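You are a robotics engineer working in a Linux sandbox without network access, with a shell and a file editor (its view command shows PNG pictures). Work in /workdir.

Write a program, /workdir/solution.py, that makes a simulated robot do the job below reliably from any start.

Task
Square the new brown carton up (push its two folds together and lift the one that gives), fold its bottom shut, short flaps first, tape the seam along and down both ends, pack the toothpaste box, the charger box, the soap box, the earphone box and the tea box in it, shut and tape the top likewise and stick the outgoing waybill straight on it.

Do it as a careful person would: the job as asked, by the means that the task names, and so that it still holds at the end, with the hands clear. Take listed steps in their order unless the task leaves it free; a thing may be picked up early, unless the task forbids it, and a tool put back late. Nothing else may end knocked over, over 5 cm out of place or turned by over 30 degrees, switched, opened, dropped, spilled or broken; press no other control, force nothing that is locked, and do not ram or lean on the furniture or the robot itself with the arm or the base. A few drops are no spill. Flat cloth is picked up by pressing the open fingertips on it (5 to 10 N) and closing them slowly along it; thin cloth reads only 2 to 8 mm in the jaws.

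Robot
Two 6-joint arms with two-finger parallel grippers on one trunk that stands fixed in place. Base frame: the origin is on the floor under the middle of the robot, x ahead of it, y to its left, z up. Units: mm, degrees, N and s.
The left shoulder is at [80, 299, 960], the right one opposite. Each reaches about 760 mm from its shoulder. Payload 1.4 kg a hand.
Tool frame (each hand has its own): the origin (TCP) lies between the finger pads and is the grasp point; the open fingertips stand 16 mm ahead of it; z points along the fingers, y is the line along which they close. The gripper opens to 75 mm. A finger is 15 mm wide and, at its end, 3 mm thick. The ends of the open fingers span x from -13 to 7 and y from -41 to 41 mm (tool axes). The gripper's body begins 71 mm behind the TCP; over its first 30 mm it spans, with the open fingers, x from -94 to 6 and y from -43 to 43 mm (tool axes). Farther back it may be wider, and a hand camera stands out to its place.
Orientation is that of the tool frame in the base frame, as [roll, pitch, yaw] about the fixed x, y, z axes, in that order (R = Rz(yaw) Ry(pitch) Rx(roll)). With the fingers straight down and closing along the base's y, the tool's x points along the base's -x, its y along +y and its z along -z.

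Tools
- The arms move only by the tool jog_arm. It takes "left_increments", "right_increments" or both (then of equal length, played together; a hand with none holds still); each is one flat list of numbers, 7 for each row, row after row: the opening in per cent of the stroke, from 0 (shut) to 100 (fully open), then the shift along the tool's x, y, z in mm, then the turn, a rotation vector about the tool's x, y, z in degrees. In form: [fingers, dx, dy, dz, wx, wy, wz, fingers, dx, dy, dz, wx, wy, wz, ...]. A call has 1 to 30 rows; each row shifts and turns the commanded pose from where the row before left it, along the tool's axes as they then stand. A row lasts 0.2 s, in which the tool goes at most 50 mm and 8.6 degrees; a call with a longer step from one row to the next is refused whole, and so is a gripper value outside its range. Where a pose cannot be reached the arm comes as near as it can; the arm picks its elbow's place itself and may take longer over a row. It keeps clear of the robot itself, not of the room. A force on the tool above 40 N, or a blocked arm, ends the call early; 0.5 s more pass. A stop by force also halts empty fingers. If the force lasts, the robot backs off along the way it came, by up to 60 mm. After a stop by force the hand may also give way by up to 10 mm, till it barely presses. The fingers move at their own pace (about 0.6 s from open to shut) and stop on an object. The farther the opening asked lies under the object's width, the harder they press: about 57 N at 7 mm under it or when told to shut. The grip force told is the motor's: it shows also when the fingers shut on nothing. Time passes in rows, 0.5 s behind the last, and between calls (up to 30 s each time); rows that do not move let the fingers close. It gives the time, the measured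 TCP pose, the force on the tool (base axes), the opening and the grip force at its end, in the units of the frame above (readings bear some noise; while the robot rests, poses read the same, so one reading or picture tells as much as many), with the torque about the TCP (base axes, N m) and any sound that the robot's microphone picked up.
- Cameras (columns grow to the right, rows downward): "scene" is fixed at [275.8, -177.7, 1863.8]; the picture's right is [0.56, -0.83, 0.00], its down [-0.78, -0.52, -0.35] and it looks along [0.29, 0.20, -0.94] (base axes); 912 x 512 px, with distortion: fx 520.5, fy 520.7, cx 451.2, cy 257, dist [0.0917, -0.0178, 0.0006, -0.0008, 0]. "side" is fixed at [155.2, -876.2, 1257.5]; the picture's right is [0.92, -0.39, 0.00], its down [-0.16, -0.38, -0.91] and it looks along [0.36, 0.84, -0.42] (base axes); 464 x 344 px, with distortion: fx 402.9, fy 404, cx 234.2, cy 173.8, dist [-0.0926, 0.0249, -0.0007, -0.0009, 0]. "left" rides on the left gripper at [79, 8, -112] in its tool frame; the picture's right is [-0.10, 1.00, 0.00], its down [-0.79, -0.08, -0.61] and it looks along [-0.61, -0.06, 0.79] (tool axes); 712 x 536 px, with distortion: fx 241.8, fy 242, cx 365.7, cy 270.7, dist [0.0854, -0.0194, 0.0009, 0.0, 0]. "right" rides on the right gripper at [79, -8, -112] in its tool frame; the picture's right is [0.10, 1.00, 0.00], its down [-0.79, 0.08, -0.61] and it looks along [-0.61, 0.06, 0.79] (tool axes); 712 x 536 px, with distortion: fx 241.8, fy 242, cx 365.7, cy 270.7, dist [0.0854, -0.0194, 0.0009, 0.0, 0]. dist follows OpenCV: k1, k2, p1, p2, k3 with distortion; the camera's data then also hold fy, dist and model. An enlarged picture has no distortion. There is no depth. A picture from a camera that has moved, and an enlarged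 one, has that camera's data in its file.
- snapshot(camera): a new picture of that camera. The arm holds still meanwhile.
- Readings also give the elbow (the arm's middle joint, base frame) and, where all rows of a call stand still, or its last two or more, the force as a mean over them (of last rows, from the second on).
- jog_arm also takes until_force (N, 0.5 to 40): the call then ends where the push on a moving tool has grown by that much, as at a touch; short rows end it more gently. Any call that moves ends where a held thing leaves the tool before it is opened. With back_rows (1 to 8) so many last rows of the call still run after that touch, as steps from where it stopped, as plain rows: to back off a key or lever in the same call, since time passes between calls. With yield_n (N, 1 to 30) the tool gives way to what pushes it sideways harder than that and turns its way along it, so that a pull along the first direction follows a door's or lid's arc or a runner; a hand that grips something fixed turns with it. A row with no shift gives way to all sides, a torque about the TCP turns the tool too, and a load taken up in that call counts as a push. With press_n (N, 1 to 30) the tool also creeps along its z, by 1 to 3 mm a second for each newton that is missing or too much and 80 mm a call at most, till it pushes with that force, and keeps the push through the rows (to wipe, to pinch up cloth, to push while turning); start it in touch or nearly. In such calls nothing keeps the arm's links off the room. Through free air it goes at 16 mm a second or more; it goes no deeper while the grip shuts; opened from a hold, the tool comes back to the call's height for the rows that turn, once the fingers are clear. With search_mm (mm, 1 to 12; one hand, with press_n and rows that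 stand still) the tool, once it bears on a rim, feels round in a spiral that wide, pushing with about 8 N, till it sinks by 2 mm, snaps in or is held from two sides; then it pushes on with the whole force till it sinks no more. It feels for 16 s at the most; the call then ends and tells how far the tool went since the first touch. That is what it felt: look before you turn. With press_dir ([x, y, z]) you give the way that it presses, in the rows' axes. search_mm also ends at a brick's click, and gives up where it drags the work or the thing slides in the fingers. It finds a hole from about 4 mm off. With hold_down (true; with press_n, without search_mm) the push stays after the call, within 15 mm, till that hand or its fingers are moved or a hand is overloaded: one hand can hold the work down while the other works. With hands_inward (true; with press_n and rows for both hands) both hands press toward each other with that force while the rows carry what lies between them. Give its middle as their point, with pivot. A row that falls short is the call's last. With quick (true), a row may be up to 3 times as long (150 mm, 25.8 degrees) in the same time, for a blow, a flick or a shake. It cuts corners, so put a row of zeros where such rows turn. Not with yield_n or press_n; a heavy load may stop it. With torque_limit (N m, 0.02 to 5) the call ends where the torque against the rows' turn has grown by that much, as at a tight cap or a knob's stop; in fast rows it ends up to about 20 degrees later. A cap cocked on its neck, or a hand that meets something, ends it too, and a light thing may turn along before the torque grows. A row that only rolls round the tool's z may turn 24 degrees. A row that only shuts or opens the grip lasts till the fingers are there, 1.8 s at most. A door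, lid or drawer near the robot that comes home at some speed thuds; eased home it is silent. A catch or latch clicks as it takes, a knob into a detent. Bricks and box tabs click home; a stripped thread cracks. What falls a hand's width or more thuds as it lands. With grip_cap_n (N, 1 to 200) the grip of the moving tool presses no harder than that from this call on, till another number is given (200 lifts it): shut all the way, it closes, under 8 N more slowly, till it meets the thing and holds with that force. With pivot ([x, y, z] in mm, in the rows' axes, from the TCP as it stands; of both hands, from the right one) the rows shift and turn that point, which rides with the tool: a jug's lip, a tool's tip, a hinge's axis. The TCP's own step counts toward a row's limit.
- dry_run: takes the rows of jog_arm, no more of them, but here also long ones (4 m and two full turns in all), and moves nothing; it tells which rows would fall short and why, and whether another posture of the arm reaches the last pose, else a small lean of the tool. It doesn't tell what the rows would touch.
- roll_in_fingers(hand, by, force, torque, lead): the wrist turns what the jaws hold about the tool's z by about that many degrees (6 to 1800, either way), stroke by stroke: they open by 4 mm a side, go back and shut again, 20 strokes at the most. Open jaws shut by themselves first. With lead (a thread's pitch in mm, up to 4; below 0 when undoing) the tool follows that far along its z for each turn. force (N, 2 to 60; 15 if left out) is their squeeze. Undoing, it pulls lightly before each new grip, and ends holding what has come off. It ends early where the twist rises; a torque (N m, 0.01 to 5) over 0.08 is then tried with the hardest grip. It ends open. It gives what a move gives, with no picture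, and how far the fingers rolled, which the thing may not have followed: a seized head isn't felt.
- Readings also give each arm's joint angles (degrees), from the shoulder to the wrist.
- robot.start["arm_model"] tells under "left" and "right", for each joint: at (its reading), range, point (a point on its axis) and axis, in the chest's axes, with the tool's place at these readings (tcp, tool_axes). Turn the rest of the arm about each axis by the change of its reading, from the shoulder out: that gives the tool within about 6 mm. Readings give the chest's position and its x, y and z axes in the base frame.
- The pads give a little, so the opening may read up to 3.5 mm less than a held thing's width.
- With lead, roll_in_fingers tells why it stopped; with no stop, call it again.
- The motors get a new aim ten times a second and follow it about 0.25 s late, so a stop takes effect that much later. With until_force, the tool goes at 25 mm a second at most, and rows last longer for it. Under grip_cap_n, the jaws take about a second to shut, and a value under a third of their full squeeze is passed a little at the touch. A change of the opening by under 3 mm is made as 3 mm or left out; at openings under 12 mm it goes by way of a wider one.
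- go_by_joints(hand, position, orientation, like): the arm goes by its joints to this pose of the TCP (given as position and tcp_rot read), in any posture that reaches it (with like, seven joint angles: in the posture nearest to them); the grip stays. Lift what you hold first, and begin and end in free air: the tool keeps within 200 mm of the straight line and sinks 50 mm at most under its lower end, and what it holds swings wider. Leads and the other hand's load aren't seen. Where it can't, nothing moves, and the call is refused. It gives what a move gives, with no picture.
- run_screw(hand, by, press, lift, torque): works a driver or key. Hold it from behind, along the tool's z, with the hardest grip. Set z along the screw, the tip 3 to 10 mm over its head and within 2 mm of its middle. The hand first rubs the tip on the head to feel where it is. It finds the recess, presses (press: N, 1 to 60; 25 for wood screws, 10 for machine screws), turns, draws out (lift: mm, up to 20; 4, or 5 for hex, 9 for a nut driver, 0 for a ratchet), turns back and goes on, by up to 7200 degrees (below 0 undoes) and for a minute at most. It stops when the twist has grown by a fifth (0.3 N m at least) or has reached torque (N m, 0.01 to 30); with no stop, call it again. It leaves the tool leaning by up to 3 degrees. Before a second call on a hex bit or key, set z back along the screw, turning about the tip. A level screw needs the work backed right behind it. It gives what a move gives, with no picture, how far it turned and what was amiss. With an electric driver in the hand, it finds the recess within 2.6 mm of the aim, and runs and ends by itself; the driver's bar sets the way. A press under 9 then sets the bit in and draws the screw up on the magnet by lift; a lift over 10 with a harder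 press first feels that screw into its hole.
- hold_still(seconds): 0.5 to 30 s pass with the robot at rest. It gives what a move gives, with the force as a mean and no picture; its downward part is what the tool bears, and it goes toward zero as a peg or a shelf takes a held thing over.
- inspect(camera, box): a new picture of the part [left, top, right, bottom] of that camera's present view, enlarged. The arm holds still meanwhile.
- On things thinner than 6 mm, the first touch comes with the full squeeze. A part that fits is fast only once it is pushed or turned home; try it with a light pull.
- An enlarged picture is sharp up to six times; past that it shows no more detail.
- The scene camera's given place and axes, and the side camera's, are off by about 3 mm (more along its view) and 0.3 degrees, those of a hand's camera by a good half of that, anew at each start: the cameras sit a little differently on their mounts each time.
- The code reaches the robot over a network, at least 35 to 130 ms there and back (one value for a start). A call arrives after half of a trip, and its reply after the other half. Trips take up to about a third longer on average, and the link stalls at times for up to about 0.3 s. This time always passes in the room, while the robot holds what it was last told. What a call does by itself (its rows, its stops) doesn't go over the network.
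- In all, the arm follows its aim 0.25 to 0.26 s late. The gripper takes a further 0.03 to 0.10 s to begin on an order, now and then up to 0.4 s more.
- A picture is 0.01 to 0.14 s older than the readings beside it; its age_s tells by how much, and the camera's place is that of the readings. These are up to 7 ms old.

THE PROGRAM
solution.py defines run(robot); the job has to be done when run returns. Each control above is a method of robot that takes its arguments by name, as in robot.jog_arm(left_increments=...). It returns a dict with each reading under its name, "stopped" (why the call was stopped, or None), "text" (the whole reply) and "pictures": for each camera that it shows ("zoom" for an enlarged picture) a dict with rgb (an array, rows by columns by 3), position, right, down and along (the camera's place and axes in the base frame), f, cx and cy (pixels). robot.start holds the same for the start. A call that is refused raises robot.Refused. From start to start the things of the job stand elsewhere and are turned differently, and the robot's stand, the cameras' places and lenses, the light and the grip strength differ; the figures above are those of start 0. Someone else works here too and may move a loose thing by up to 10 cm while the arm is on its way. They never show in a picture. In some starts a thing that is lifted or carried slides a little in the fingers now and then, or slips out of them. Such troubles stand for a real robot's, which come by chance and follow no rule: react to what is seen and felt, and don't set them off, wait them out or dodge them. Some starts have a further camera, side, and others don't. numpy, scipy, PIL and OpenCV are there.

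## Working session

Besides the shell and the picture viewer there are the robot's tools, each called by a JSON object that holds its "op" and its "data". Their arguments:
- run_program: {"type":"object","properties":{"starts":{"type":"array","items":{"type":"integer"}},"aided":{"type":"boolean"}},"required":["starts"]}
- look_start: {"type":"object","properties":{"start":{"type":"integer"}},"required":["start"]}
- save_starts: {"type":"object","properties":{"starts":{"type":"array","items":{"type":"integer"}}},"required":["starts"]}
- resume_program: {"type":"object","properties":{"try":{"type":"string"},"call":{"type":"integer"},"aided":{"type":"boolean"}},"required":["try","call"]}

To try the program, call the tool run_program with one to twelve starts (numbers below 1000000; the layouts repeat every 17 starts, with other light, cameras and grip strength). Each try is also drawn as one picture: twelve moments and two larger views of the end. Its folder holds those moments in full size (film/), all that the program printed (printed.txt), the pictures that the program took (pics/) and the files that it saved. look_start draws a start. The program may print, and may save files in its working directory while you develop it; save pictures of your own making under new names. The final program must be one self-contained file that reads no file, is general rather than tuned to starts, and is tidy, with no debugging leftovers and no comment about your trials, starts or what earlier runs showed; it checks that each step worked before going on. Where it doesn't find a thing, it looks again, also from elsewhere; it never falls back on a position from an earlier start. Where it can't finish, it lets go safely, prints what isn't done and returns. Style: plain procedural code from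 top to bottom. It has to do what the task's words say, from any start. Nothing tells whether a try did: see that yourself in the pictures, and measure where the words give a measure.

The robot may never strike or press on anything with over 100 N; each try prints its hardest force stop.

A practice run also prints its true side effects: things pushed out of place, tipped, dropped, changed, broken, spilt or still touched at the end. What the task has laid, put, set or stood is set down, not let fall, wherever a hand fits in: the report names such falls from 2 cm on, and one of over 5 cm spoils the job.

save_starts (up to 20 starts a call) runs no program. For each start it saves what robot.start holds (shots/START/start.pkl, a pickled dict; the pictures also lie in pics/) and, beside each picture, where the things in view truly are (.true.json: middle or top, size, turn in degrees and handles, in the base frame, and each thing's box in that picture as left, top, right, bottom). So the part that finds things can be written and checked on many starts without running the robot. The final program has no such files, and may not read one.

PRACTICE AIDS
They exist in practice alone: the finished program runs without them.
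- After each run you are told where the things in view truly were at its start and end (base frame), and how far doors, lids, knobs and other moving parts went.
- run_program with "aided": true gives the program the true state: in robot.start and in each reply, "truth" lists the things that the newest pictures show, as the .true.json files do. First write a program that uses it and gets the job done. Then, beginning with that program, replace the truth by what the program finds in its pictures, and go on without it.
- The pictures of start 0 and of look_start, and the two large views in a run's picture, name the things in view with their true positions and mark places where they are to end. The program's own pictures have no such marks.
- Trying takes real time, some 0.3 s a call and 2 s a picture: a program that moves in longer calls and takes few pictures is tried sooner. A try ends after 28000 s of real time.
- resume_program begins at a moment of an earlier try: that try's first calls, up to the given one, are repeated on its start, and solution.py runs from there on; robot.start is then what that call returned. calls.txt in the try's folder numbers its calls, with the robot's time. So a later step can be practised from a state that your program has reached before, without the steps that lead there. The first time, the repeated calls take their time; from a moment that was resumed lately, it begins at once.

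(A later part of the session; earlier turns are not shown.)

```bash
cd /workdir && wc -l src/* && cat src/j_tape.py
```

```text
   108 src/a_base.py
   424 src/b_arm.py
    81 src/c_carton.py
    94 src/c_room.py
   160 src/d_see.py
   363 src/e_find.py
   296 src/g_open.py
   227 src/h_flaps.py
   130 src/i_pick.py
   184 src/j_tape.py
   171 src/k_pack.py
   190 src/l_label.py
    87 src/m_run.py
  2515 total


# ---------------------------------------------------------------- taping

ROLLER = np.array([230.0, -34, 28])
TAIL = 43      # the tape goes this far down the ends; from top and bottom it then nearly meets
TAPE_WAY = [(-160, -TAIL, 0), (-125, 0, 0), (-100, 12, 3), (-30, 12, 20), (40, 12, 35), (110, 12, 50), (137, -10, 54), (126, -TAIL, 54), (200, 15, 30)]


def gun_grip(slant, reverse):
    """On the handle, as near to the roll as the fingers' sloping backs allow."""
    along = 42 if reverse else min(42, 23 + slant)
    return pose([along, 0, 25 if reverse else 30], rot(Y, -slant) @ lean(spin=180 * reverse))


def carrying_grip(*places):
    slants = range(40, 0, -5)
    scores = rate('right', [[up @ T @ gun_grip(slant, False) for T in places for up in (np.eye(4), shift(z=85))] for slant in slants],
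                  surroundings('gun'), 60)
    return gun_grip(choose('take the gun', slants, np.minimum(scores, 12)), False)


def gun_at(s, z, tilt):
    """The gun with its roller at s along the seam and z over the lid, its handle tilted forward from upright."""
    return STATE['carton']['pose'] @ placed([s, 0, z + LID], rot(Y, tilt) @ np.array([-Z, -X, Y]).T, ROLLER)


def gun_stand():
    """A free place where the gun can be put with one grip and taken with the reverse one, which taping needs."""
    site = work_site()
    box = [block([*site[:2] - [10, 8], TABLE], site[2], [LENGTH + 50, WIDTH + 50, 320])]
    feeder = bulk('feeder', THINGS['feeder'])
    places = [pose([x, y, TABLE], rot(Z, yaw)) for x in range(220, 561, 10) for y in range(-480, -139, 20)
              for yaw in (*range(-110, -39, 10), *range(40, 111, 10))]
    scores = np.full(len(places), 20.0)
    for grip, later in ((carrying_grip(THINGS['gun']), []), (gun_grip(0, True), box), (gun_grip(20, True), box)):
        scores = np.minimum(scores, rate('right', [[T @ grip, shift(z=85) @ T @ grip] for T in places], surroundings('gun') + later, 60))
    for k in np.flatnonzero(scores > -2):
        blocks = bulk('gun', places[k])
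        x, y, _ = corners(blocks).reshape(-1, 3).T
        fingers_room = [(xf(places[k], 42 * X), places[k][:3, :3], np.array([50, 70, 0]))]
        scores[k] = min(scores[k], apart(blocks, box + feeder), 5 + apart(fingers_room, feeder[1:]) / 3,
                        x.min() - STATE['front'] + 45, y.min() - THINGS['feeder'][1, 3] + 80)
        scores[k] += 0.1 * min(apart(blocks, box), 60)
    return choose('turn the gun', places, scores)


def move_gun(goal):
    grip = pick('right', 'gun', lambda: carrying_grip(THINGS['gun'], goal), 75)
    put('right', 'gun', goal, grip)


def take_gun():
    """Takes the gun from its stand in the reverse grip."""
    def best_grip():
        grips = [gun_grip(slant, True) for slant in range(0, 26, 5)]
        return choose('hold the gun', grips, np.minimum(
            rate('right', [[THINGS['gun'] @ grip] for grip in grips], surroundings('gun'), 60) + 15,
            rate('right', [[gun_at(*at) @ grip for at in TAPE_WAY] for grip in grips], ROOM + STATE['walls'], 22)))

    grip = pick('right', 'gun', best_grip, 75)
    ARM['right']['point'] = xf(inv(grip), ROLLER)
    return grip


def hold_seam():
    """Presses both long flaps shut with the left hand's open fingers."""
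    C = STATE['carton']['pose']

    def above(tilt, height):
        return C @ placed([45, 0, LID + 5 + height], lean(180, tilt), TIP)

    tilts = (30, 35, 40, 45)
    tilt = choose('hold the seam', tilts, rate('left', [[above(t, 0), above(t, 60)] for t in tilts], surroundings('carton'), 55) + np.array(tilts) / 2)
    travel('left', above(tilt, 60), surroundings(), 70)
    settle('left')
    if carton_moved():
        return hold_seam()
    follow(8, left=[above(tilt, 35), (above(tilt, 15), -9 * Z), (above(tilt, 0), -18 * Z)])
    STATE['carton'] = with_folds(STATE['carton'], (2, 3), 90)
    report('held')


def hold_lid(grip):
    """Moves the left hand to the lid's far edge, out of the gun's way, and holds the carton down there."""
    C = STATE['carton']['pose']
    other = as_obstacle('right', posture('right', np.array([gun_at(*at) @ grip for at in TAPE_WAY[3:]])), 22, ARM['right']['held'])
    places = [C @ placed([s, -66, LID + 3], lean(towards, tilt, spin), TIP) for s in (-20, 20, 60)
              for towards in range(60, 151, 15) for tilt in (25, 35, 45) for spin in range(-180, 180, 30)]
    T = choose('hold the lid', places, rate('left', [[T, shift(z=45) @ T] for T in places], surroundings('carton'), 0, None, other))
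    follow(10, left=[ARM['left']['aim'], lifted('left', 14), lifted('left', 50, pose(40 * C[:3, 0]) @ ARM['left']['aim'])])
    travel('left', shift(z=45) @ T, surroundings(), 0)
    settle('left')
    follow(8, left=[T, (T, -14 * Z)])


def seen_grip(grip, least):
    """The grip, corrected by how far aside the scene camera sees the orange band on the gun's roll and roller."""
    G = where('right') @ inv(grip)
    view = look('scene', xf(G, [170, 0, 28]), 140)
    facing = heading(xf(inv(G), view_pose(view)[:3, 3]) - ROLLER)
    lines = np.array([middle + radius * rot(Z, facing + angle) @ X for middle, radius in (([*SHAPES['gun'][1]['at'], 28], 54), (ROLLER, 12))
                      for angle in range(-50, 51, 10)])
    warmth = sample(view, np.clip(tint(view)[0] - tint(view)[1], 0, 1.1), xf(G, lines[:, None] + np.arange(-66, 67)[:, None] * Z))
    steps = cv2.blur(warmth[:, 4:] - warmth[:, :-4], (3, 1))
    band = np.sqrt(np.maximum(steps[:, :-48], 0) * np.maximum(-steps[:, 48:], 0)).mean(0)
    debug_gun(grip, np.argmax(band) - 40, band.max())
    if band.max() > least:
        grip = shift(z=40 - np.argmax(band)) @ grip
    return grip


def lay_tape(grip):
    """Rolls the tape up the right end, along the seam and down the left end, and cuts it. It sticks only right on the seam."""
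    C = STATE['carton']['pose']

    def roll(s, z, tilt, inward=0, down=0, gain=0.7):
        force = C[:3, :3] @ [inward, 0, -down]
        ARM['right']['point'] = xf(inv(grip), ROLLER)
        follow(8, 3, right=(gun_at(s, z, tilt) @ grip, force), left=(ARM['left']['aim'], ARM['left']['force'] * Z - 0.5 * force * [1, 1, 0]))
        trim('right', unit(force) if force.any() else None, gain)
        s, side, z = xf(inv(C) @ where('right'), ARM['right']['point'])
        debug('  roll', np.round([s, side, z - LID]), round(tilt), *debug_sounds())
        return s, z - LID

    travel('right', gun_at(-165, -TAIL, 0) @ grip, surroundings())
    settle('right')
    grip, start = seen_grip(grip, 0.08), len(STATE['heard'])
    for s, push in ((-150, 0), (-140, 0), (-125, 2), (-123, 5), (-121, 6.5), (-119, 8)):
        wall = roll(s, -TAIL, 0, push)[0]
        if push >= 5 and heard('rip', start):
            break
    else:
        fail('the tape does not stick')
    for z, push in ((-28, 5), (-14, 4), (0, 2.5), (8, 2), (14, 2), (20, 2), (26, 2)):
        s, height = roll(wall, z, 0, push, gain=0.5)
        if s > wall + 7:
            break
    s = max(s, wall + 20)
    roll(s, height, 2, gain=0)
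    roll(s + 3, 15, 3, down=4, gain=0.5)
    top = roll(s + 6, 15, 4, down=8, gain=0.5)[1]
    for s in np.arange(s + 26, -29, 22):
        top = roll(s, top, (s + 115) / 5, down=8)[1]
    report('first part')
    hold_lid(grip)
    for k, s in enumerate(np.linspace(s, 95, 6)[1:]):
        grip = grip if k % 2 else seen_grip(grip, 0.18)
        top = roll(s, top, (s + 115) / 4.3, down=8)[1]
    report('second part')
    save('edge')
    roll(108, top, 52, down=5, gain=0.5)
    roll(114, top, 52, down=1, gain=0.3)
    for s, z in ((128, 0), (138, -12), (138, -27), (129, -29)):
        roll(s, top + z, 54, gain=0.4)
    end = len(STATE['heard'])
    roll(125, top - 29, 54, -2, gain=0.4)
    wall = roll(124, top - 29, 54, -5, gain=0.4)[0]
    for z in (-39, -48, -TAIL - 10, -TAIL - 10, -TAIL - 10):
        wall, height = roll(wall, top + z, 54, -5, gain=0.6)
        if height < top - TAIL - 7:
            break
    report('far wall')
    whole = heard('rip', end) and not heard('snap', start) and height < top - TAIL
    relax('right')
    for at in ((wall + 8, height + 3, 54), (150, -35, 45), (185, -15, 35), (200, 15, 30), (200, 50, 30)):
        roll(*at, gain=0)
    follow(10, left=[ARM['left']['aim'], lifted('left', 60)])
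    report('cut')
    if not whole:
        fail('the tape does not run from end to end')


def tape_seam():
    grip = take_gun()
    hold_seam()
    STATE['gun'] = grip
    save('gun')
    lay_tape(grip)
    park('left')
    put('right', 'gun', STATE['stand'], grip)
    park('right')
    find_carton(corner=3)
    report('taped')
```

```bash
cd /workdir && cat src/m_run.py src/c_room.py
```

```text
# ---------------------------------------------------------------- the job

def recover():
    """Frees both hands after a trouble. What they still hold goes back where it was taken; what they lost lies somewhere below."""
    for hand in HANDS:
        if ARM[hand]['load'] and not holds(hand, ARM[hand]['load'][0]):
            name, _, grip = ARM[hand]['load']
            T = where(hand) @ inv(grip)
            if name not in BOXES or not is_upright(STATE['carton']) or apart([block(T[:3, 3], 0, [1, 1, 1])], [footprint(STATE['carton'])]) > 0:
                THINGS[name] = pose([*T[:2, 3], TABLE], rot(Z, heading(T[:3, 0])))
            ARM[hand].update(held=None, load=None, weight=[])
        with suppress(RuntimeError):
            back_off(hand)
    for hand in sorted(HANDS, key=lambda hand: bool(ARM[hand]['load'])):
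        if ARM[hand]['load']:
            put(hand, *ARM[hand]['load'])
        ARM[hand].update(held=None, point=TIP)
        with suppress(RuntimeError):
            park(hand)


def attempt(step, *arguments):
    """Does a step; after a trouble, frees the hands, finds the carton again and starts the step anew."""
    for retries in range(4):
        STATE['retries'] = retries
        try:
            if retries:
                recover()
                if 'carton' in STATE:
                    withdraw((), 8)
            step(*arguments)
            return
        except (RuntimeError, STATE['robot'].Refused) as trouble:
            debug('again:', trouble)
            last = trouble
    raise last


def lay_gun_ready():
    STATE.setdefault('home', THINGS['gun'])
    STATE['stand'] = gun_stand()
    move_gun(STATE['stand'])
    park('right')


def put_gun_back():
    move_carton(label_site(), 80)
    move_gun(STATE['home'])


STEPS = (('find the things', survey),
         ('lay the tape gun ready', lay_gun_ready),
         ('make room for the carton', clear_room),
         ('square the carton up', square_up),
         ('stand it bottom up', stand_up, 14),
         ('fold the left bottom flap', fold_left_flap),
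         ('fold the right bottom flap', fold_right_flap, False),
         ('fold the long bottom flaps', fold_long_flaps),
         ('tape the bottom', tape_seam),
         ('lay the carton on its side', lay_on_side),
         ('stand it on its bottom', stand_up, 0),
         *((f'pack the {name}', pack_box, name) for name in SLOTS),
         ('fold the left top flap', fold_left_flap),
         ('fold the right top flap', fold_right_flap, True),
         ('fold the long top flaps', fold_long_flaps),
         ('tape the top', tape_seam),
         ('put the tape gun back', put_gun_back),
         ('lay the waybill on', lay_label),
         ('rub the waybill down', rub_label))


def run(robot, first=0):
    if not first:
        begin(robot)
    for k, (name, *step) in list(enumerate(STEPS))[first:]:
        debug('STEP', k, name)
        try:
            attempt(*step)
        except (RuntimeError, robot.Refused) as trouble:
            with suppress(RuntimeError, robot.Refused):
                recover()
            print(f'Stopped: {trouble}. Not done:', '; '.join(name for name, *_ in STEPS[k:]))
            return
        save(f's{k + 1}')
    print('Done.')


# ---------------------------------------------------------------- the room

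# A thing's parts: where they lie in its frame, their length, width and top, and their colour beside the table's.
# A box also has its ink: light or dark, and how long the two rows of its name are.
SHAPES = {
    'toothpaste box': [dict(at=(0, 0), size=(145, 40, 34), colour=(-0.42, 0.06, -0.1), ink=(1, 70, 62))],
    'charger box': [dict(at=(0, 0), size=(75, 52, 34), colour=(0.14, 0.08, 0.25), ink=(-1, 47, 48))],
    'soap box': [dict(at=(0, 0), size=(80, 52, 30), colour=(0.56, 0.24, -0.25), ink=(-1, 30, 35))],
    'earphone box': [dict(at=(0, 0), size=(72, 50, 28), colour=(0.14, 0.09, -0.95), ink=(1, 29, 50))],
    'tea box': [dict(at=(0, 0), size=(68, 50, 40), colour=(-0.25, -0.28, -0.25), ink=(1, 31, 46))],
    'gun': [dict(at=(0, 0), size=(130, 22, 43), colour=(-0.22, 0.46, -0.4)),
            dict(at=(124.5, 27.4), size=(108, 108, 52), colour=(0.58, -0.5, -0.25), round=True),
            dict(at=(124.5, 27.4), size=(76, 76, 54), colour=(-0.2, 0.45, -0.35), round=True)],
    'feeder': [dict(at=(0, 0), size=(105, 118, 75), colour=(0.1, 0.17, -0.95)),
               dict(at=(-36, 0), size=(94, 60, 75), colour=(0.14, 0.08, 0.2))],
}
GUN_HEAD = dict(at=(160, -18), size=(168, 60, 52))
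BOXES = [name for name in SHAPES if name.endswith('box')]
WEIGHTS = {'gun': (3.3, (115, 10, 23)), **{name: (0.7, (0, 0, 17)) for name in BOXES}}
THINGS = {}
PARKED = {hand: pose([200, 300 * SIDE[hand], 1010], lean()) for hand in HANDS}
ROOM = PLATFORM + [block([-50, 0, 1300], 0, [70, 70, 900]), block([60, 300, 920], 0, [100, 100, 160]),
                   block([60, -300, 920], 0, [100, 100, 160]), block([700, 0, TABLE - 50], 0, [1100, 3000, 100])]
ANYTHING = block([700, 0, TABLE], 0, [1100, 3000, 156])


def bulk(name, T):
    """The blocks that a thing fills when it lies at T."""
    parts = SHAPES[name][:2] + [GUN_HEAD] * (name == 'gun')
    return [(xf(T, [*part['at'], part['size'][2] / 2]), T[:3, :3], np.array(part['size']) / 2) for part in parts]


def surroundings(*but):
    """Everything that an arm has to keep clear of, but for the things named."""
    blocks = ROOM + STATE['walls'] + [part for name, T in THINGS.items() if name not in but for part in bulk(name, T)]
    return blocks if 'carton' in but else blocks + panels(STATE['carton'])


def apart(blocks, others):
    """How far upright blocks stay from other ones, seen from above; below zero where they overlap."""
    gaps = [1e3]
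    for middle, turn, half in blocks:
        for other_middle, other_turn, other_half in others:
            ways = np.r_[turn.T[:2], other_turn.T[:2]]
            gaps.append((np.abs(ways @ (middle - other_middle)) - np.abs(ways @ turn) @ half - np.abs(ways @ other_turn) @ other_half).max())
    return min(gaps)


def room_for(blocks):
    return apart(blocks, [part for name, T in THINGS.items() for part in bulk(name, T)])


def choose(what, options, scores):
    """The best option; after a trouble, any one that is nearly as good."""
    scores = np.asarray(scores, float)
    best = int(np.argmax(scores + 5 * np.random.random(len(scores)) * (scores > 0) * (STATE['retries'] > 0)))
    debug(what, round(scores[best]), options[best] if np.ndim(options[best]) < 2 else best) if 'enter' not in what else 0
    if scores[best] < -2:
        fail(f'no room to {what}')
    return options[best]


def free_hands():
    return [hand for hand in HANDS if not ARM[hand]['load']]


def park(hand, opening=None):
    travel(hand, PARKED[hand], surroundings(), opening)


def back_off(hand):
    """Opens fingers that pinch something, and draws them back and up as far as the arm can."""
    if np.linalg.norm(xf(ARM[hand]['aim'], TIP) - xf(PARKED[hand], TIP)) < 30:
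        return
    relax(hand)
    follow(12, **{hand: where(hand)})
    if ARM[hand]['held'] is None and finger_gap(hand) > 1:
        fingers(4, **{hand: min(100, finger_gap(hand) / 0.75 + 25)})
    for step in (lambda T: T @ shift(z=-35), lambda T: shift(z=25) @ T):
        T = eased(hand, step(ARM[hand]['aim']))
        if rate(hand, [[T]], ROOM + STATE['walls'], finger_gap(hand), None, other_arm(hand))[0] > 0:
            follow(10, **{hand: T})


def bring(poses, opening):
    """Takes both hands to their poses, first the one whose place is the freer."""
    first, second = sorted(poses, key=lambda hand: -clearance(hand, solve(hand, poses[hand]), [], 40, None, other_arm(hand))[0])
    if clearance(first, solve(first, poses[first]), [], 40, None, other_arm(first))[0] < 15:
        park(second)
    for hand in (first, second):
        travel(hand, poses[hand], surroundings(), opening[hand] if isinstance(opening, dict) else opening)
    settle(*poses)
```

```bash
cd /workdir && cat src/a_base.py src/b_arm.py
```

```text
"""Squares up a carton, tapes its bottom, packs five boxes, tapes its top and labels it.

Units are mm, degrees and N. A pose is a 4 x 4 matrix in the base frame.
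"""
from contextlib import suppress

import cv2
import numpy as np
from scipy.optimize import least_squares
from scipy.spatial.transform import Rotation

HANDS = ('left', 'right')
SIDE = {'left': 1.0, 'right': -1.0}
X, Y, Z = np.eye(3)
STATE = {}
ARM = {}


# ---------------------------------------------------------------- geometry

def rot(axis, degrees):
    a = np.asarray(axis, float) / np.linalg.norm(axis)
    k = np.array([[0, -a[2], a[1]], [a[2], 0, -a[0]], [-a[1], a[0], 0]])
    return np.eye(3) + sin(degrees) * k + (1 - cos(degrees)) * k @ k


def sin(degrees):
    return np.sin(np.radians(degrees))


def cos(degrees):
    return np.cos(np.radians(degrees))


def wrap(degrees, period=360):
    return (degrees + period / 2) % period - period / 2


def heading(vector):
    return np.degrees(np.arctan2(vector[1], vector[0]))


def unit(vector):
    return vector / (np.linalg.norm(vector, axis=-1, keepdims=True) + 1e-12)


def pose(position, turn=np.eye(3)):
    T = np.eye(4)
    T[:3, :3], T[:3, 3] = turn, position
    return T


def shift(x=0.0, y=0.0, z=0.0):
    return pose([x, y, z])


def inv(T):
    return pose(-T[:3, :3].T @ T[:3, 3], T[:3, :3].T)


def xf(T, points):
    return np.asarray(points) @ T[:3, :3].T + T[:3, 3]


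def to_vector(R):
    return np.degrees(Rotation.from_matrix(R).as_rotvec())


def from_vector(w):
    return Rotation.from_rotvec(np.radians(w)).as_matrix()


def axes(z, y):
    """The rotation with this z axis whose y axis lies as near to y as it can."""
    z = unit(np.asarray(z, float))
    y = unit(y - z * (y @ z))
    return np.array([np.cross(y, z), y, z]).T


def lean(towards=0.0, tilt=0.0, spin=0.0):
    """Fingers tilted from straight down towards a heading, then spun about their own axis."""
    return rot(Z, towards) @ rot(Y, -tilt) @ np.diag([-1.0, 1, -1]) @ rot(Z, spin)


def placed(point, turn, at):
    """The pose with this rotation that brings its own point `at` to `point`."""
    return pose(np.asarray(point, float) - turn @ at, turn)


def blend(A, B, t, at=np.zeros(3)):
    turn = A[:3, :3] @ from_vector(to_vector(A[:3, :3].T @ B[:3, :3]) * t)
    return placed(xf(A, at) * (1 - t) + xf(B, at) * t, turn, at)


def rows_between(A, B, step, turn):
    angle = np.degrees(np.arccos(np.clip((np.sum(A[:3, :3] * B[:3, :3]) - 1) / 2, -1, 1)))
    return max(np.linalg.norm(B[:3, 3] - A[:3, 3]) / step, angle / turn)


def block(middle, yaw, size):
    """An obstacle: its middle, its axes and its half sizes."""
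    return np.array(middle, float), rot(Z, yaw), np.array(size) / 2


def fail(why):
    raise RuntimeError(why)


# ---------------------------------------------------------------- the arms' model

LOW = np.array([-148.0, -88, 28, -88, 2, -118])
HIGH = np.array([173.0, 118, 170, 88, 178, 118])
UPRIGHT = np.array([0.0, 0, 90, 0, 90, 0])
STIFFNESS = np.radians([80.0, 80, 80, 10, 10, 10])      # N m per degree
FRICTION = np.array([0.22, 0.78, 0.62, 0.72, 0.5, 0.4])  # degrees by which a joint trails
MOST_LAG = np.array([9.0, 9, 9, 15.5, 20, 20])          # degrees; much more, and the robot takes the arm for blocked
TIP = np.array([-3.0, 0, 16])


def joint_lines(hand):
    s, y = SIDE[hand], 300 * SIDE[hand]
    points = np.array([[60, y, 960], [80, y, 960], [80, y, 1224], [325, y, 1284], [399, y, 1284], [434.3, y, 1284]])
    lines = np.array([[0, 0, -s], [0, 1, 0], [0, 1, 0], [0, 1, 0], [0, 0, s], [-s, 0, 0]])
    cross = np.array([np.cross(a, np.eye(3)).T for a in lines])
    return points, lines, cross, pose([565.3, y, 1240], rot(Y, 90))


JOINTS = {hand: joint_lines(hand) for hand in HANDS}


def links(hand, q):
    """How each link has moved from the upright posture, and the tool's pose; q may be many."""
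    points, _, cross, tool = JOINTS[hand]
    t = np.radians(np.asarray(q) - UPRIGHT)[..., None, None]
    M = np.zeros(t.shape[:-2] + (4, 4))
    M[..., :3, :3] = np.eye(3) + np.sin(t) * cross + (1 - np.cos(t)) * (cross @ cross)
    M[..., :3, 3] = points - (M[..., :3, :3] @ points[:, :, None])[..., 0]
    M[..., 3, 3] = 1
    for j in range(1, 6):
        M[..., j, :, :] = M[..., j - 1, :, :] @ M[..., j, :, :]
    return M, M[..., 5, :, :] @ tool


def levers(hand, q):
    """The tool's pose, and a point on each joint's axis and its direction."""
    points, lines = JOINTS[hand][:2]
    M, T = links(hand, q)
    return T, (M[:, :3, :3] @ points[:, :, None])[..., 0] + M[:, :3, 3], (M[:, :3, :3] @ lines[:, :, None])[..., 0]


def torques(hand, q, loads):
    """Joint torques with which points of the tool exert these forces."""
    T, points, lines = levers(hand, q)
    return sum((np.sum(lines * np.cross(xf(T, at) - points, force), 1) / 1000 for force, at in loads), np.zeros(6))


def tool_pose(hand, q, errors=None):
    """Where the tool truly is at these joint readings, given the arm's calibrated errors."""
    errors = ARM[hand]['errors'] if errors is None else errors
    T, _, lines = levers(hand, q + errors[:6])
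    return pose(T[:3, 3], from_vector(errors[6:9] @ lines[3:]) @ T[:3, :3])


def posture(hand, T):
    """The joint angles at which an ideal arm has its tool at T; T may be many. Out of reach, the elbow is straight."""
    side, R = SIDE[hand], T[..., :3, :3]
    x, y, z = np.moveaxis(T[..., :3, 3] + R @ [-44, 0, -166.3] - [60, 300 * side, 960], -1, 0)
    swing = np.arctan2(y, x)[..., None]
    ahead = np.cos(swing) * R[..., 0, :] + np.sin(swing) * R[..., 1, :]
    across = np.cos(swing) * R[..., 1, :] - np.sin(swing) * R[..., 0, :]
    pitch = wrap(np.degrees(np.arctan2(-R[..., 2, 2], ahead[..., 2])) - 45) + 45
    out, up = np.hypot(x, y) - 20 - 74 * cos(pitch), z + 74 * sin(pitch)
    bend = np.degrees(np.arccos(np.clip((out ** 2 + up ** 2 - 264 ** 2 - 252.24 ** 2) / (2 * 264 * 252.24), -1, 1)))
    shoulder = np.degrees(np.arctan2(out, up) - np.arctan2(252.24 * sin(bend), 264 + 252.24 * cos(bend)))
    return np.stack([-side * np.degrees(swing[..., 0]), shoulder, bend + 13.76, pitch - shoulder - bend + 76.24,
                     90 + side * np.degrees(np.arcsin(np.clip(across[..., 2], -1, 1))),
                     -side * np.degrees(np.arctan2(across[..., 0], across[..., 1]))], -1)


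def solve(hand, T):
    """The joint readings that truly bring the tool to T."""
    ideal = T
    for _ in range(3):
        q = posture(hand, ideal) - ARM[hand]['errors'][:6]
        ideal = pose(T[:3, 3], links(hand, q + ARM[hand]['errors'][:6])[1][:3, :3] @ tool_pose(hand, q)[:3, :3].T @ T[:3, :3])
    return q


def margin(q):
    """How far the joints stay from their limits; q may be many."""
    return np.minimum(q - LOW, HIGH - q).min(-1)


def eased(hand, T, tip=TIP):
    """The pose T, with the fingers leaned away from the shoulder about their tips as far as the wrist needs; T may be many."""
    poses, angles = np.reshape(T, (-1, 4, 4)), np.arange(0, 25, 3)
    tips = poses[:, :3] @ np.r_[tip, 1]
    pivots = unit(np.cross(tips - JOINTS[hand][0][0], Z))
    tries = np.array([poses] * len(angles))
    tries[..., :3, :3] = [from_vector(pivots * angle) @ poses[:, :3, :3] for angle in angles]
    tries[..., :3, 3] = tips - tries[..., :3, :3] @ tip
    best = np.argmax(np.minimum(margin(posture(hand, tries)), 14) - angles[:, None] / 20, 0)
    return tries[best, np.arange(len(poses))].reshape(np.shape(T))


def reaching(hand, T):
    """The joint readings for T. At a joint's limit the fingers lean a little away from the shoulder."""
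    point = ARM[hand]['point']
    pivot = np.cross(xf(T, point) - JOINTS[hand][0][0], Z)
    for angle in range(9):
        q = solve(hand, placed(xf(T, point), rot(pivot, angle) @ T[:3, :3], point))
        if margin(q) > 0:
            return q
    return solve(hand, T)


def lifted(hand, by, T=None):
    """The pose so far above T, or else above the hand's present aim."""
    return eased(hand, shift(z=by) @ (ARM[hand]['aim'] if T is None else T))


# ---------------------------------------------------------------- keeping clear

PLATFORM = [block([21, 0, 798], 0, [300, 900, 100]), block([6, 0, 813], 0, [300, 900, 100])]


def hand_balls(gap):
    """Balls (x, y, z, radius in the tool frame) that fill the fingers, the gripper, its camera and the wrist."""
    balls = [(x, y, z, 22) for x in (-74, -44, -14) for y in (-24, 24) for z in (-92, -116)]
    balls += [(x, y, z, 9) for x in (-87, -1) for y in (-36, 36) for z in (-78, -96)]
    balls += [(79, 0, -118, 22), (50, 0, -122, 12), (20, 0, -126, 12), (-44, 0, -140, 38), (-44, 0, -170, 42)]
    for z in (12, 0, -14, -28, -44, -60):
        r = max(4, 1.5 + 0.13 * (16 - z))
        for x in np.arange(7 - r, r - 13 - 0.9 * (12 - z), -1.7 * r):
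            balls += [(x, side * (gap / 2 + r - 2), z, r) for side in (-1, 1)]
    return np.array(balls, float)


def arm_balls(hand, q, gap, held=None):
    """For each posture the balls' middles, then their radii, and the leeway that the fingertips get."""
    M, T = links(hand, np.atleast_2d(q))
    tool = hand_balls(gap) if held is None else np.r_[hand_balls(gap), held]
    points = JOINTS[hand][0]
    parts = [(T, tool[:, :3]), (M[:, 3], points[4:5] + 64 * Z), (M[:, 2], np.linspace(points[2], points[3], 6)),
             (M[:, 1], np.linspace(points[1], points[2], 5)[2:4])]
    middles = np.concatenate([p @ F[:, :3, :3].transpose(0, 2, 1) + F[:, None, :3, 3] for F, p in parts], 1)
    leeway = np.zeros(middles.shape[1])
    leeway[:len(hand_balls(gap))] = np.clip(34 - 0.45 * (16 - hand_balls(gap)[:, 2]), 0, None)
    return middles.astype('f4'), np.r_[tool[:, 3], 37, np.full(8, 42.0)], leeway


def as_obstacle(hand, q, gap, held=None):
    middles, radii, _ = arm_balls(hand, q, gap, held)
    keep = (radii > 11) | (np.arange(len(radii)) % 5 == 0)
    return middles[:, keep].reshape(-1, 3), np.tile(np.maximum(radii[keep], 10), len(middles))


def distances(points, blocks):
    far = np.full(points.shape[:2], 1e3, 'f4')
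    for middle, turn, half in blocks:
        x, y, z = np.abs((points - np.float32(middle)) @ np.float32(turn)).transpose(2, 0, 1) - np.float32(half)[:, None, None]
        outside = np.sqrt(np.maximum(x, 0) ** 2 + np.maximum(y, 0) ** 2 + np.maximum(z, 0) ** 2)
        far = np.minimum(far, outside + np.minimum(np.maximum(np.maximum(x, y), z), 0))
    return far


def clearance(hand, q, blocks, gap, held=None, other=None, working=False):
    """For each posture, how far the arm and what it holds stay from the blocks and the other arm.

    At work the fingertips may come nearer, though not to the robot's own platform.
    """
    middles, radii, leeway = arm_balls(hand, q, gap, held)
    far = distances(middles, blocks)
    if other is not None:
        squares = (middles ** 2).sum(2)[..., None] - 2 * middles @ other[0].T + (other[0] ** 2).sum(1)
        far = np.minimum(far, (np.sqrt(np.maximum(squares, 0)) - other[1]).min(2) - 15)
    if working:
        own = distances(middles, PLATFORM) - radii - 11
        return np.minimum(far - radii + leeway, np.maximum(own, own / 8)).min(1)
    return (far - radii).min(1)


def rate(hand, ways, blocks, gap, held=None, other=None):
    """For each way, a row of tool poses, the least of its joints' margin and its clearance."""
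    q = posture(hand, np.array(ways))
    score = 1.5 * margin(q).min(1)
    for k in range(q.shape[1]):
        good = score > -3
        if good.any():
            score[good] = np.minimum(score[good], clearance(hand, q[good, k], blocks, gap, held, other, True))
    return score


def other_hand(hand):
    return HANDS[hand == 'left']


def other_arm(hand):
    other = other_hand(hand)
    return as_obstacle(other, joints(other), finger_gap(other), ARM[other]['held'])


def route(hand, start, end, blocks, gap, room=28):
    """Postures from start to end between which the joints can move evenly without touching anything."""
    other, held = other_arm(hand), ARM[hand]['held']
    weights = np.array([7, 7, 6, 4, 3, 1.5])

    def far(q):
        return clearance(hand, q, blocks, gap, held, other)

    def length(step):
        return np.linalg.norm(step * weights, axis=-1)

    def free(a, b):
        q = np.linspace(a, b, int(length(b - a) / 15) + 2)
        need = np.minimum(ends[0] + 0.08 * length(q - start), ends[1] + 0.08 * length(q - end)) - 3
        return (far(q) >= np.minimum(room, need)).all()

    ends = far(np.array([start, end]))
    if free(start, end):
        return [start, end]
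    chance = np.random.default_rng(1)
    t = chance.random((600, 1))
    vias = start * (1 - t) + end * t + chance.normal(size=(600, 6)) * chance.uniform(4, 35, (600, 1))
    vias = np.clip(vias, LOW + 5, HIGH - 5)
    vias = vias[far(vias) > room]
    outward, inward = [], []
    for via in vias[np.argsort(length(vias - start) + length(vias - end))][:200]:
        out, home = free(start, via), free(via, end)
        if out and home:
            return [start, via, end]
        outward += [via] * bool(out)
        inward += [via] * bool(home)
    for a in outward[:14]:
        for b in inward[:14]:
            if free(a, b):
                return [start, a, b, end]
    return route(hand, start, end, blocks, gap, room / 2) if room > 10 else fail(f'no clear way for the {hand} arm')


# ---------------------------------------------------------------- moving

def note(reply):
    if 'left_position' in reply:
        STATE['reply'] = reply
    STATE['heard'] += [line for line in reply.get('text', '').split('\n') if line.startswith('heard')]
    return reply


def heard(sound, since):
    return any(sound in line for line in STATE['heard'][since:])


def reading(hand, reply=None):
    reply = reply or STATE['reply']
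    return pose(reply[hand + '_position'], Rotation.from_euler('xyz', reply[hand + '_tcp_rot'], degrees=True).as_matrix())


def joints(hand):
    return posture(hand, reading(hand))


def where(hand):
    return tool_pose(hand, joints(hand))


def finger_gap(hand):
    return STATE['reply'][hand + '_finger_gap']


def take_stock(hand):
    """Makes the place where the arm stands its aim, as the robot does after a stop."""
    ARM[hand].update(sent=reading(hand), q=joints(hand), aim=where(hand), force=np.zeros(3), way=np.zeros(6), trim=np.zeros(6), lag=np.zeros(6))


def begin(robot):
    STATE.update({'robot': robot, 'heard': [], 'whole': {}, 'table colour': {}, 'scene error': np.zeros(6), 'retries': 0, 'otherwise': [], 'walls': []})
    note(robot.start if 'left_position' in robot.start else robot.hold_still(seconds=0.5))
    for hand in HANDS:
        ARM[hand] = dict(errors=np.zeros(12), opening=100.0, point=TIP, weight=[], held=None, load=None)
        take_stock(hand)


def command(hand, q, force=np.zeros(3)):
    """The pose to ask of the soft arm so that it reaches q and exerts this force there, or as much of it as its joints allow."""
    arm = ARM[hand]
    arm['way'] = np.clip(arm['way'] + (q - arm['q']) / 0.15, -1, 1)
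    arm['q'], arm['force'] = q, force
    beyond = torques(hand, q, arm['weight']) / STIFFNESS + FRICTION * arm['way'] + arm['trim']
    give = torques(hand, q, [(force, arm['point'])]) / STIFFNESS
    beyond += give * np.clip((MOST_LAG - np.sign(give) * (arm['lag'] + beyond)) / (np.abs(give) + 1e-6), 0.7, 1).min()
    beyond = np.clip(beyond, np.minimum(0, -MOST_LAG - arm['lag']), np.maximum(0, MOST_LAG - arm['lag']))
    return links(hand, np.clip(q + beyond, LOW + 0.5, HIGH - 0.5))[1]


def cut_short(hands, reply):
    """Takes stock after a call that ended early. That is a trouble, unless the hands fell only a little short of their aims."""
    short = max(np.linalg.norm(off_aim(hand)) for hand in hands)
    debug('cut short:', round(short), reply['stopped'] or [line for line in reply['text'].split('\n') if 'out of reach' in line])
    for hand in hands:
        if not reply['stopped']:
            with suppress(STATE['robot'].Refused):
                note(STATE['robot'].go_by_joints(hand=hand, position=reply[hand + '_position'], orientation=reply[hand + '_tcp_rot']))
        take_stock(hand)
        if not reply['stopped']:
            ARM[hand]['sent'] = reading(hand, reply)
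    if reply['stopped'] or short > 30:
        fail(reply['stopped'] or 'an arm does not get where it should')


def send(tracks, openings=None, **options):
    """Plays rows of commanded poses, for one hand or both."""
    last = {hand: ARM[hand]['sent'] for hand in tracks}
    rows = []
    for k in range(len(next(iter(tracks.values())))):
        parts = int(max(rows_between(last[hand], tracks[hand][k], 49, 8.4) for hand in tracks)) + 1
        rows += [{hand: blend(last[hand], tracks[hand][k], (i + 1) / parts) for hand in tracks} for i in range(parts)]
        last = rows[-1]
    for hand, opening in (openings or {}).items():
        ARM[hand]['opening'] = float(opening)
    for first in range(0, len(rows), 30):
        increments = {hand + '_increments': [] for hand in tracks}
        for row in rows[first:first + 30]:
            for hand, T in row.items():
                step = inv(ARM[hand]['sent']) @ T
                increments[hand + '_increments'] += [ARM[hand]['opening'], *step[:3, 3].tolist(), *to_vector(step[:3, :3]).tolist()]
                ARM[hand]['sent'] = T
        reply = note(STATE['robot'].jog_arm(**increments, **options))
        if reply['stopped'] or 'out of reach' in reply['text']:
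            return cut_short(list(tracks), reply)
    for hand in tracks:
        ARM[hand]['lag'] = ARM[hand]['q'] - joints(hand)


def follow(step=25, turn=6, openings=None, **ways):
    """Moves the hands together in straight lines through their stations: poses, or (pose, force to exert)."""
    ways = {hand: way if isinstance(way, list) else [way] for hand, way in ways.items()}
    tracks = {hand: [] for hand in ways}
    for k in range(max(map(len, ways.values()))):
        goals = {hand: way[min(k, len(way) - 1)] for hand, way in ways.items()}
        goals = {hand: goal if isinstance(goal, tuple) else (goal, np.zeros(3)) for hand, goal in goals.items()}
        rows = int(max(max(rows_between(ARM[hand]['aim'], T, step, turn), np.linalg.norm(force - ARM[hand]['force']) * 4 / step)
                       for hand, (T, force) in goals.items())) + 1
        for hand, (T, force) in goals.items():
            arm = ARM[hand]
            before = arm['force']
            for t in np.arange(1, rows + 1) / rows:
                q = reaching(hand, blend(arm['aim'], T, t, arm['point']))
                if margin(q) < -4:
                    for moved in ways:
                        take_stock(moved)
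                    fail(f'the {hand} arm cannot reach {T[:3, 3].round()}')
                tracks[hand].append(command(hand, q, before * (1 - t) + np.asarray(force) * t))
            arm['aim'] = T
    send(tracks, openings)


def travel(hand, T, blocks, opening=None):
    """Takes the hand to T through free air, by a way that keeps clear of the blocks and the other arm."""
    arm = ARM[hand]
    end = reaching(hand, T)
    if margin(end) < -1:
        fail(f'the {hand} arm cannot reach {T[:3, 3].round()}')
    gap = max(finger_gap(hand), 0.75 * (opening or 0))
    way, track = route(hand, arm['q'], end, blocks, gap), []
    pace = (38, 6.5) if arm['held'] is None else (28, 5)
    arm['trim'] = arm['trim'] * bool(arm['weight'])
    for a, b in zip(way, way[1:]):
        q = np.linspace(a, b, 21)
        poses, care = links(hand, q)[1], 45 / np.clip(clearance(hand, q[1:], blocks, gap, arm['held']), 18, 45)
        rows = np.r_[0, np.cumsum(care * [rows_between(A, B, *pace) for A, B in zip(poses, poses[1:])])]
        track += [command(hand, a + (b - a) * t) for t in np.interp(np.linspace(0, rows[-1], int(rows[-1]) + 2)[1:], rows, np.linspace(0, 1, 21))]
    arm['aim'] = T
    send({hand: track}, None if opening is None else {hand: opening})


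def fingers(rows=3, **openings):
    send({hand: [ARM[hand]['sent']] * rows for hand in openings}, openings)


def off_aim(hand):
    """How far the hand's working point stands from where it should."""
    arm = ARM[hand]
    return xf(where(hand), arm['point']) - xf(arm['aim'], arm['point'])


def trim(hand, against=None, gain=1.0, turning=True):
    """Learns from the readings how far the arm stays off its aim, except along what it presses against."""
    arm = ARM[hand]
    free = arm['aim'] if turning else shift(*-off_aim(hand)) @ where(hand)
    free = free if against is None else pose(against * (off_aim(hand) @ against)) @ free
    arm['trim'] = np.clip(arm['trim'] + gain * (reaching(hand, free) - joints(hand)), -7, 7)


def relax(hand):
    ARM[hand]['trim'] = np.zeros(6)


def settle(*hands, within=1.5):
    """Corrects the hands, in free air, until they stand where they should. A joint that has to turn back overcomes its friction anew."""
    for back_gain in (0.3, -0.5, -0.5, -0.5):
        off = [hand for hand in hands if np.linalg.norm(off_aim(hand)) > within]
        if not off:
            return
        for hand in off:
            arm = ARM[hand]
            error = reaching(hand, arm['aim']) - joints(hand)
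            way = np.where(np.abs(error) > 0.12, np.sign(error), arm['way'])
            trim(hand, gain=np.where(way * arm['way'] < 0, back_gain, 1))
            arm['way'] = way
        send({hand: [command(hand, ARM[hand]['q'], ARM[hand]['force'])] for hand in off})


def touch_down(**poses):
    """Lowers the hands towards these poses until their tips bear on something. Tells how much higher than expected that is."""
    follow(6, **{hand: shift(z=7) @ T for hand, T in poses.items()})
    free, found = {hand: STATE['reply'][hand + '_contact_force'][2] for hand in poses}, {}
    for height in np.arange(4, -18, -3):
        follow(4, **{hand: shift(z=height) @ T for hand, T in poses.items() if hand not in found})
        for hand in set(poses) - set(found):
            if STATE['reply'][hand + '_contact_force'][2] > min(free[hand], 6) + 5.5:
                found[hand] = height + off_aim(hand)[2] + 1
        if len(found) == len(poses):
            debug('  touch', {hand: round(found[hand], 1) for hand in poses})
            return found
    return fail('the fingertips meet nothing')


def wait(seconds):
    note(STATE['robot'].hold_still(seconds=seconds))
```

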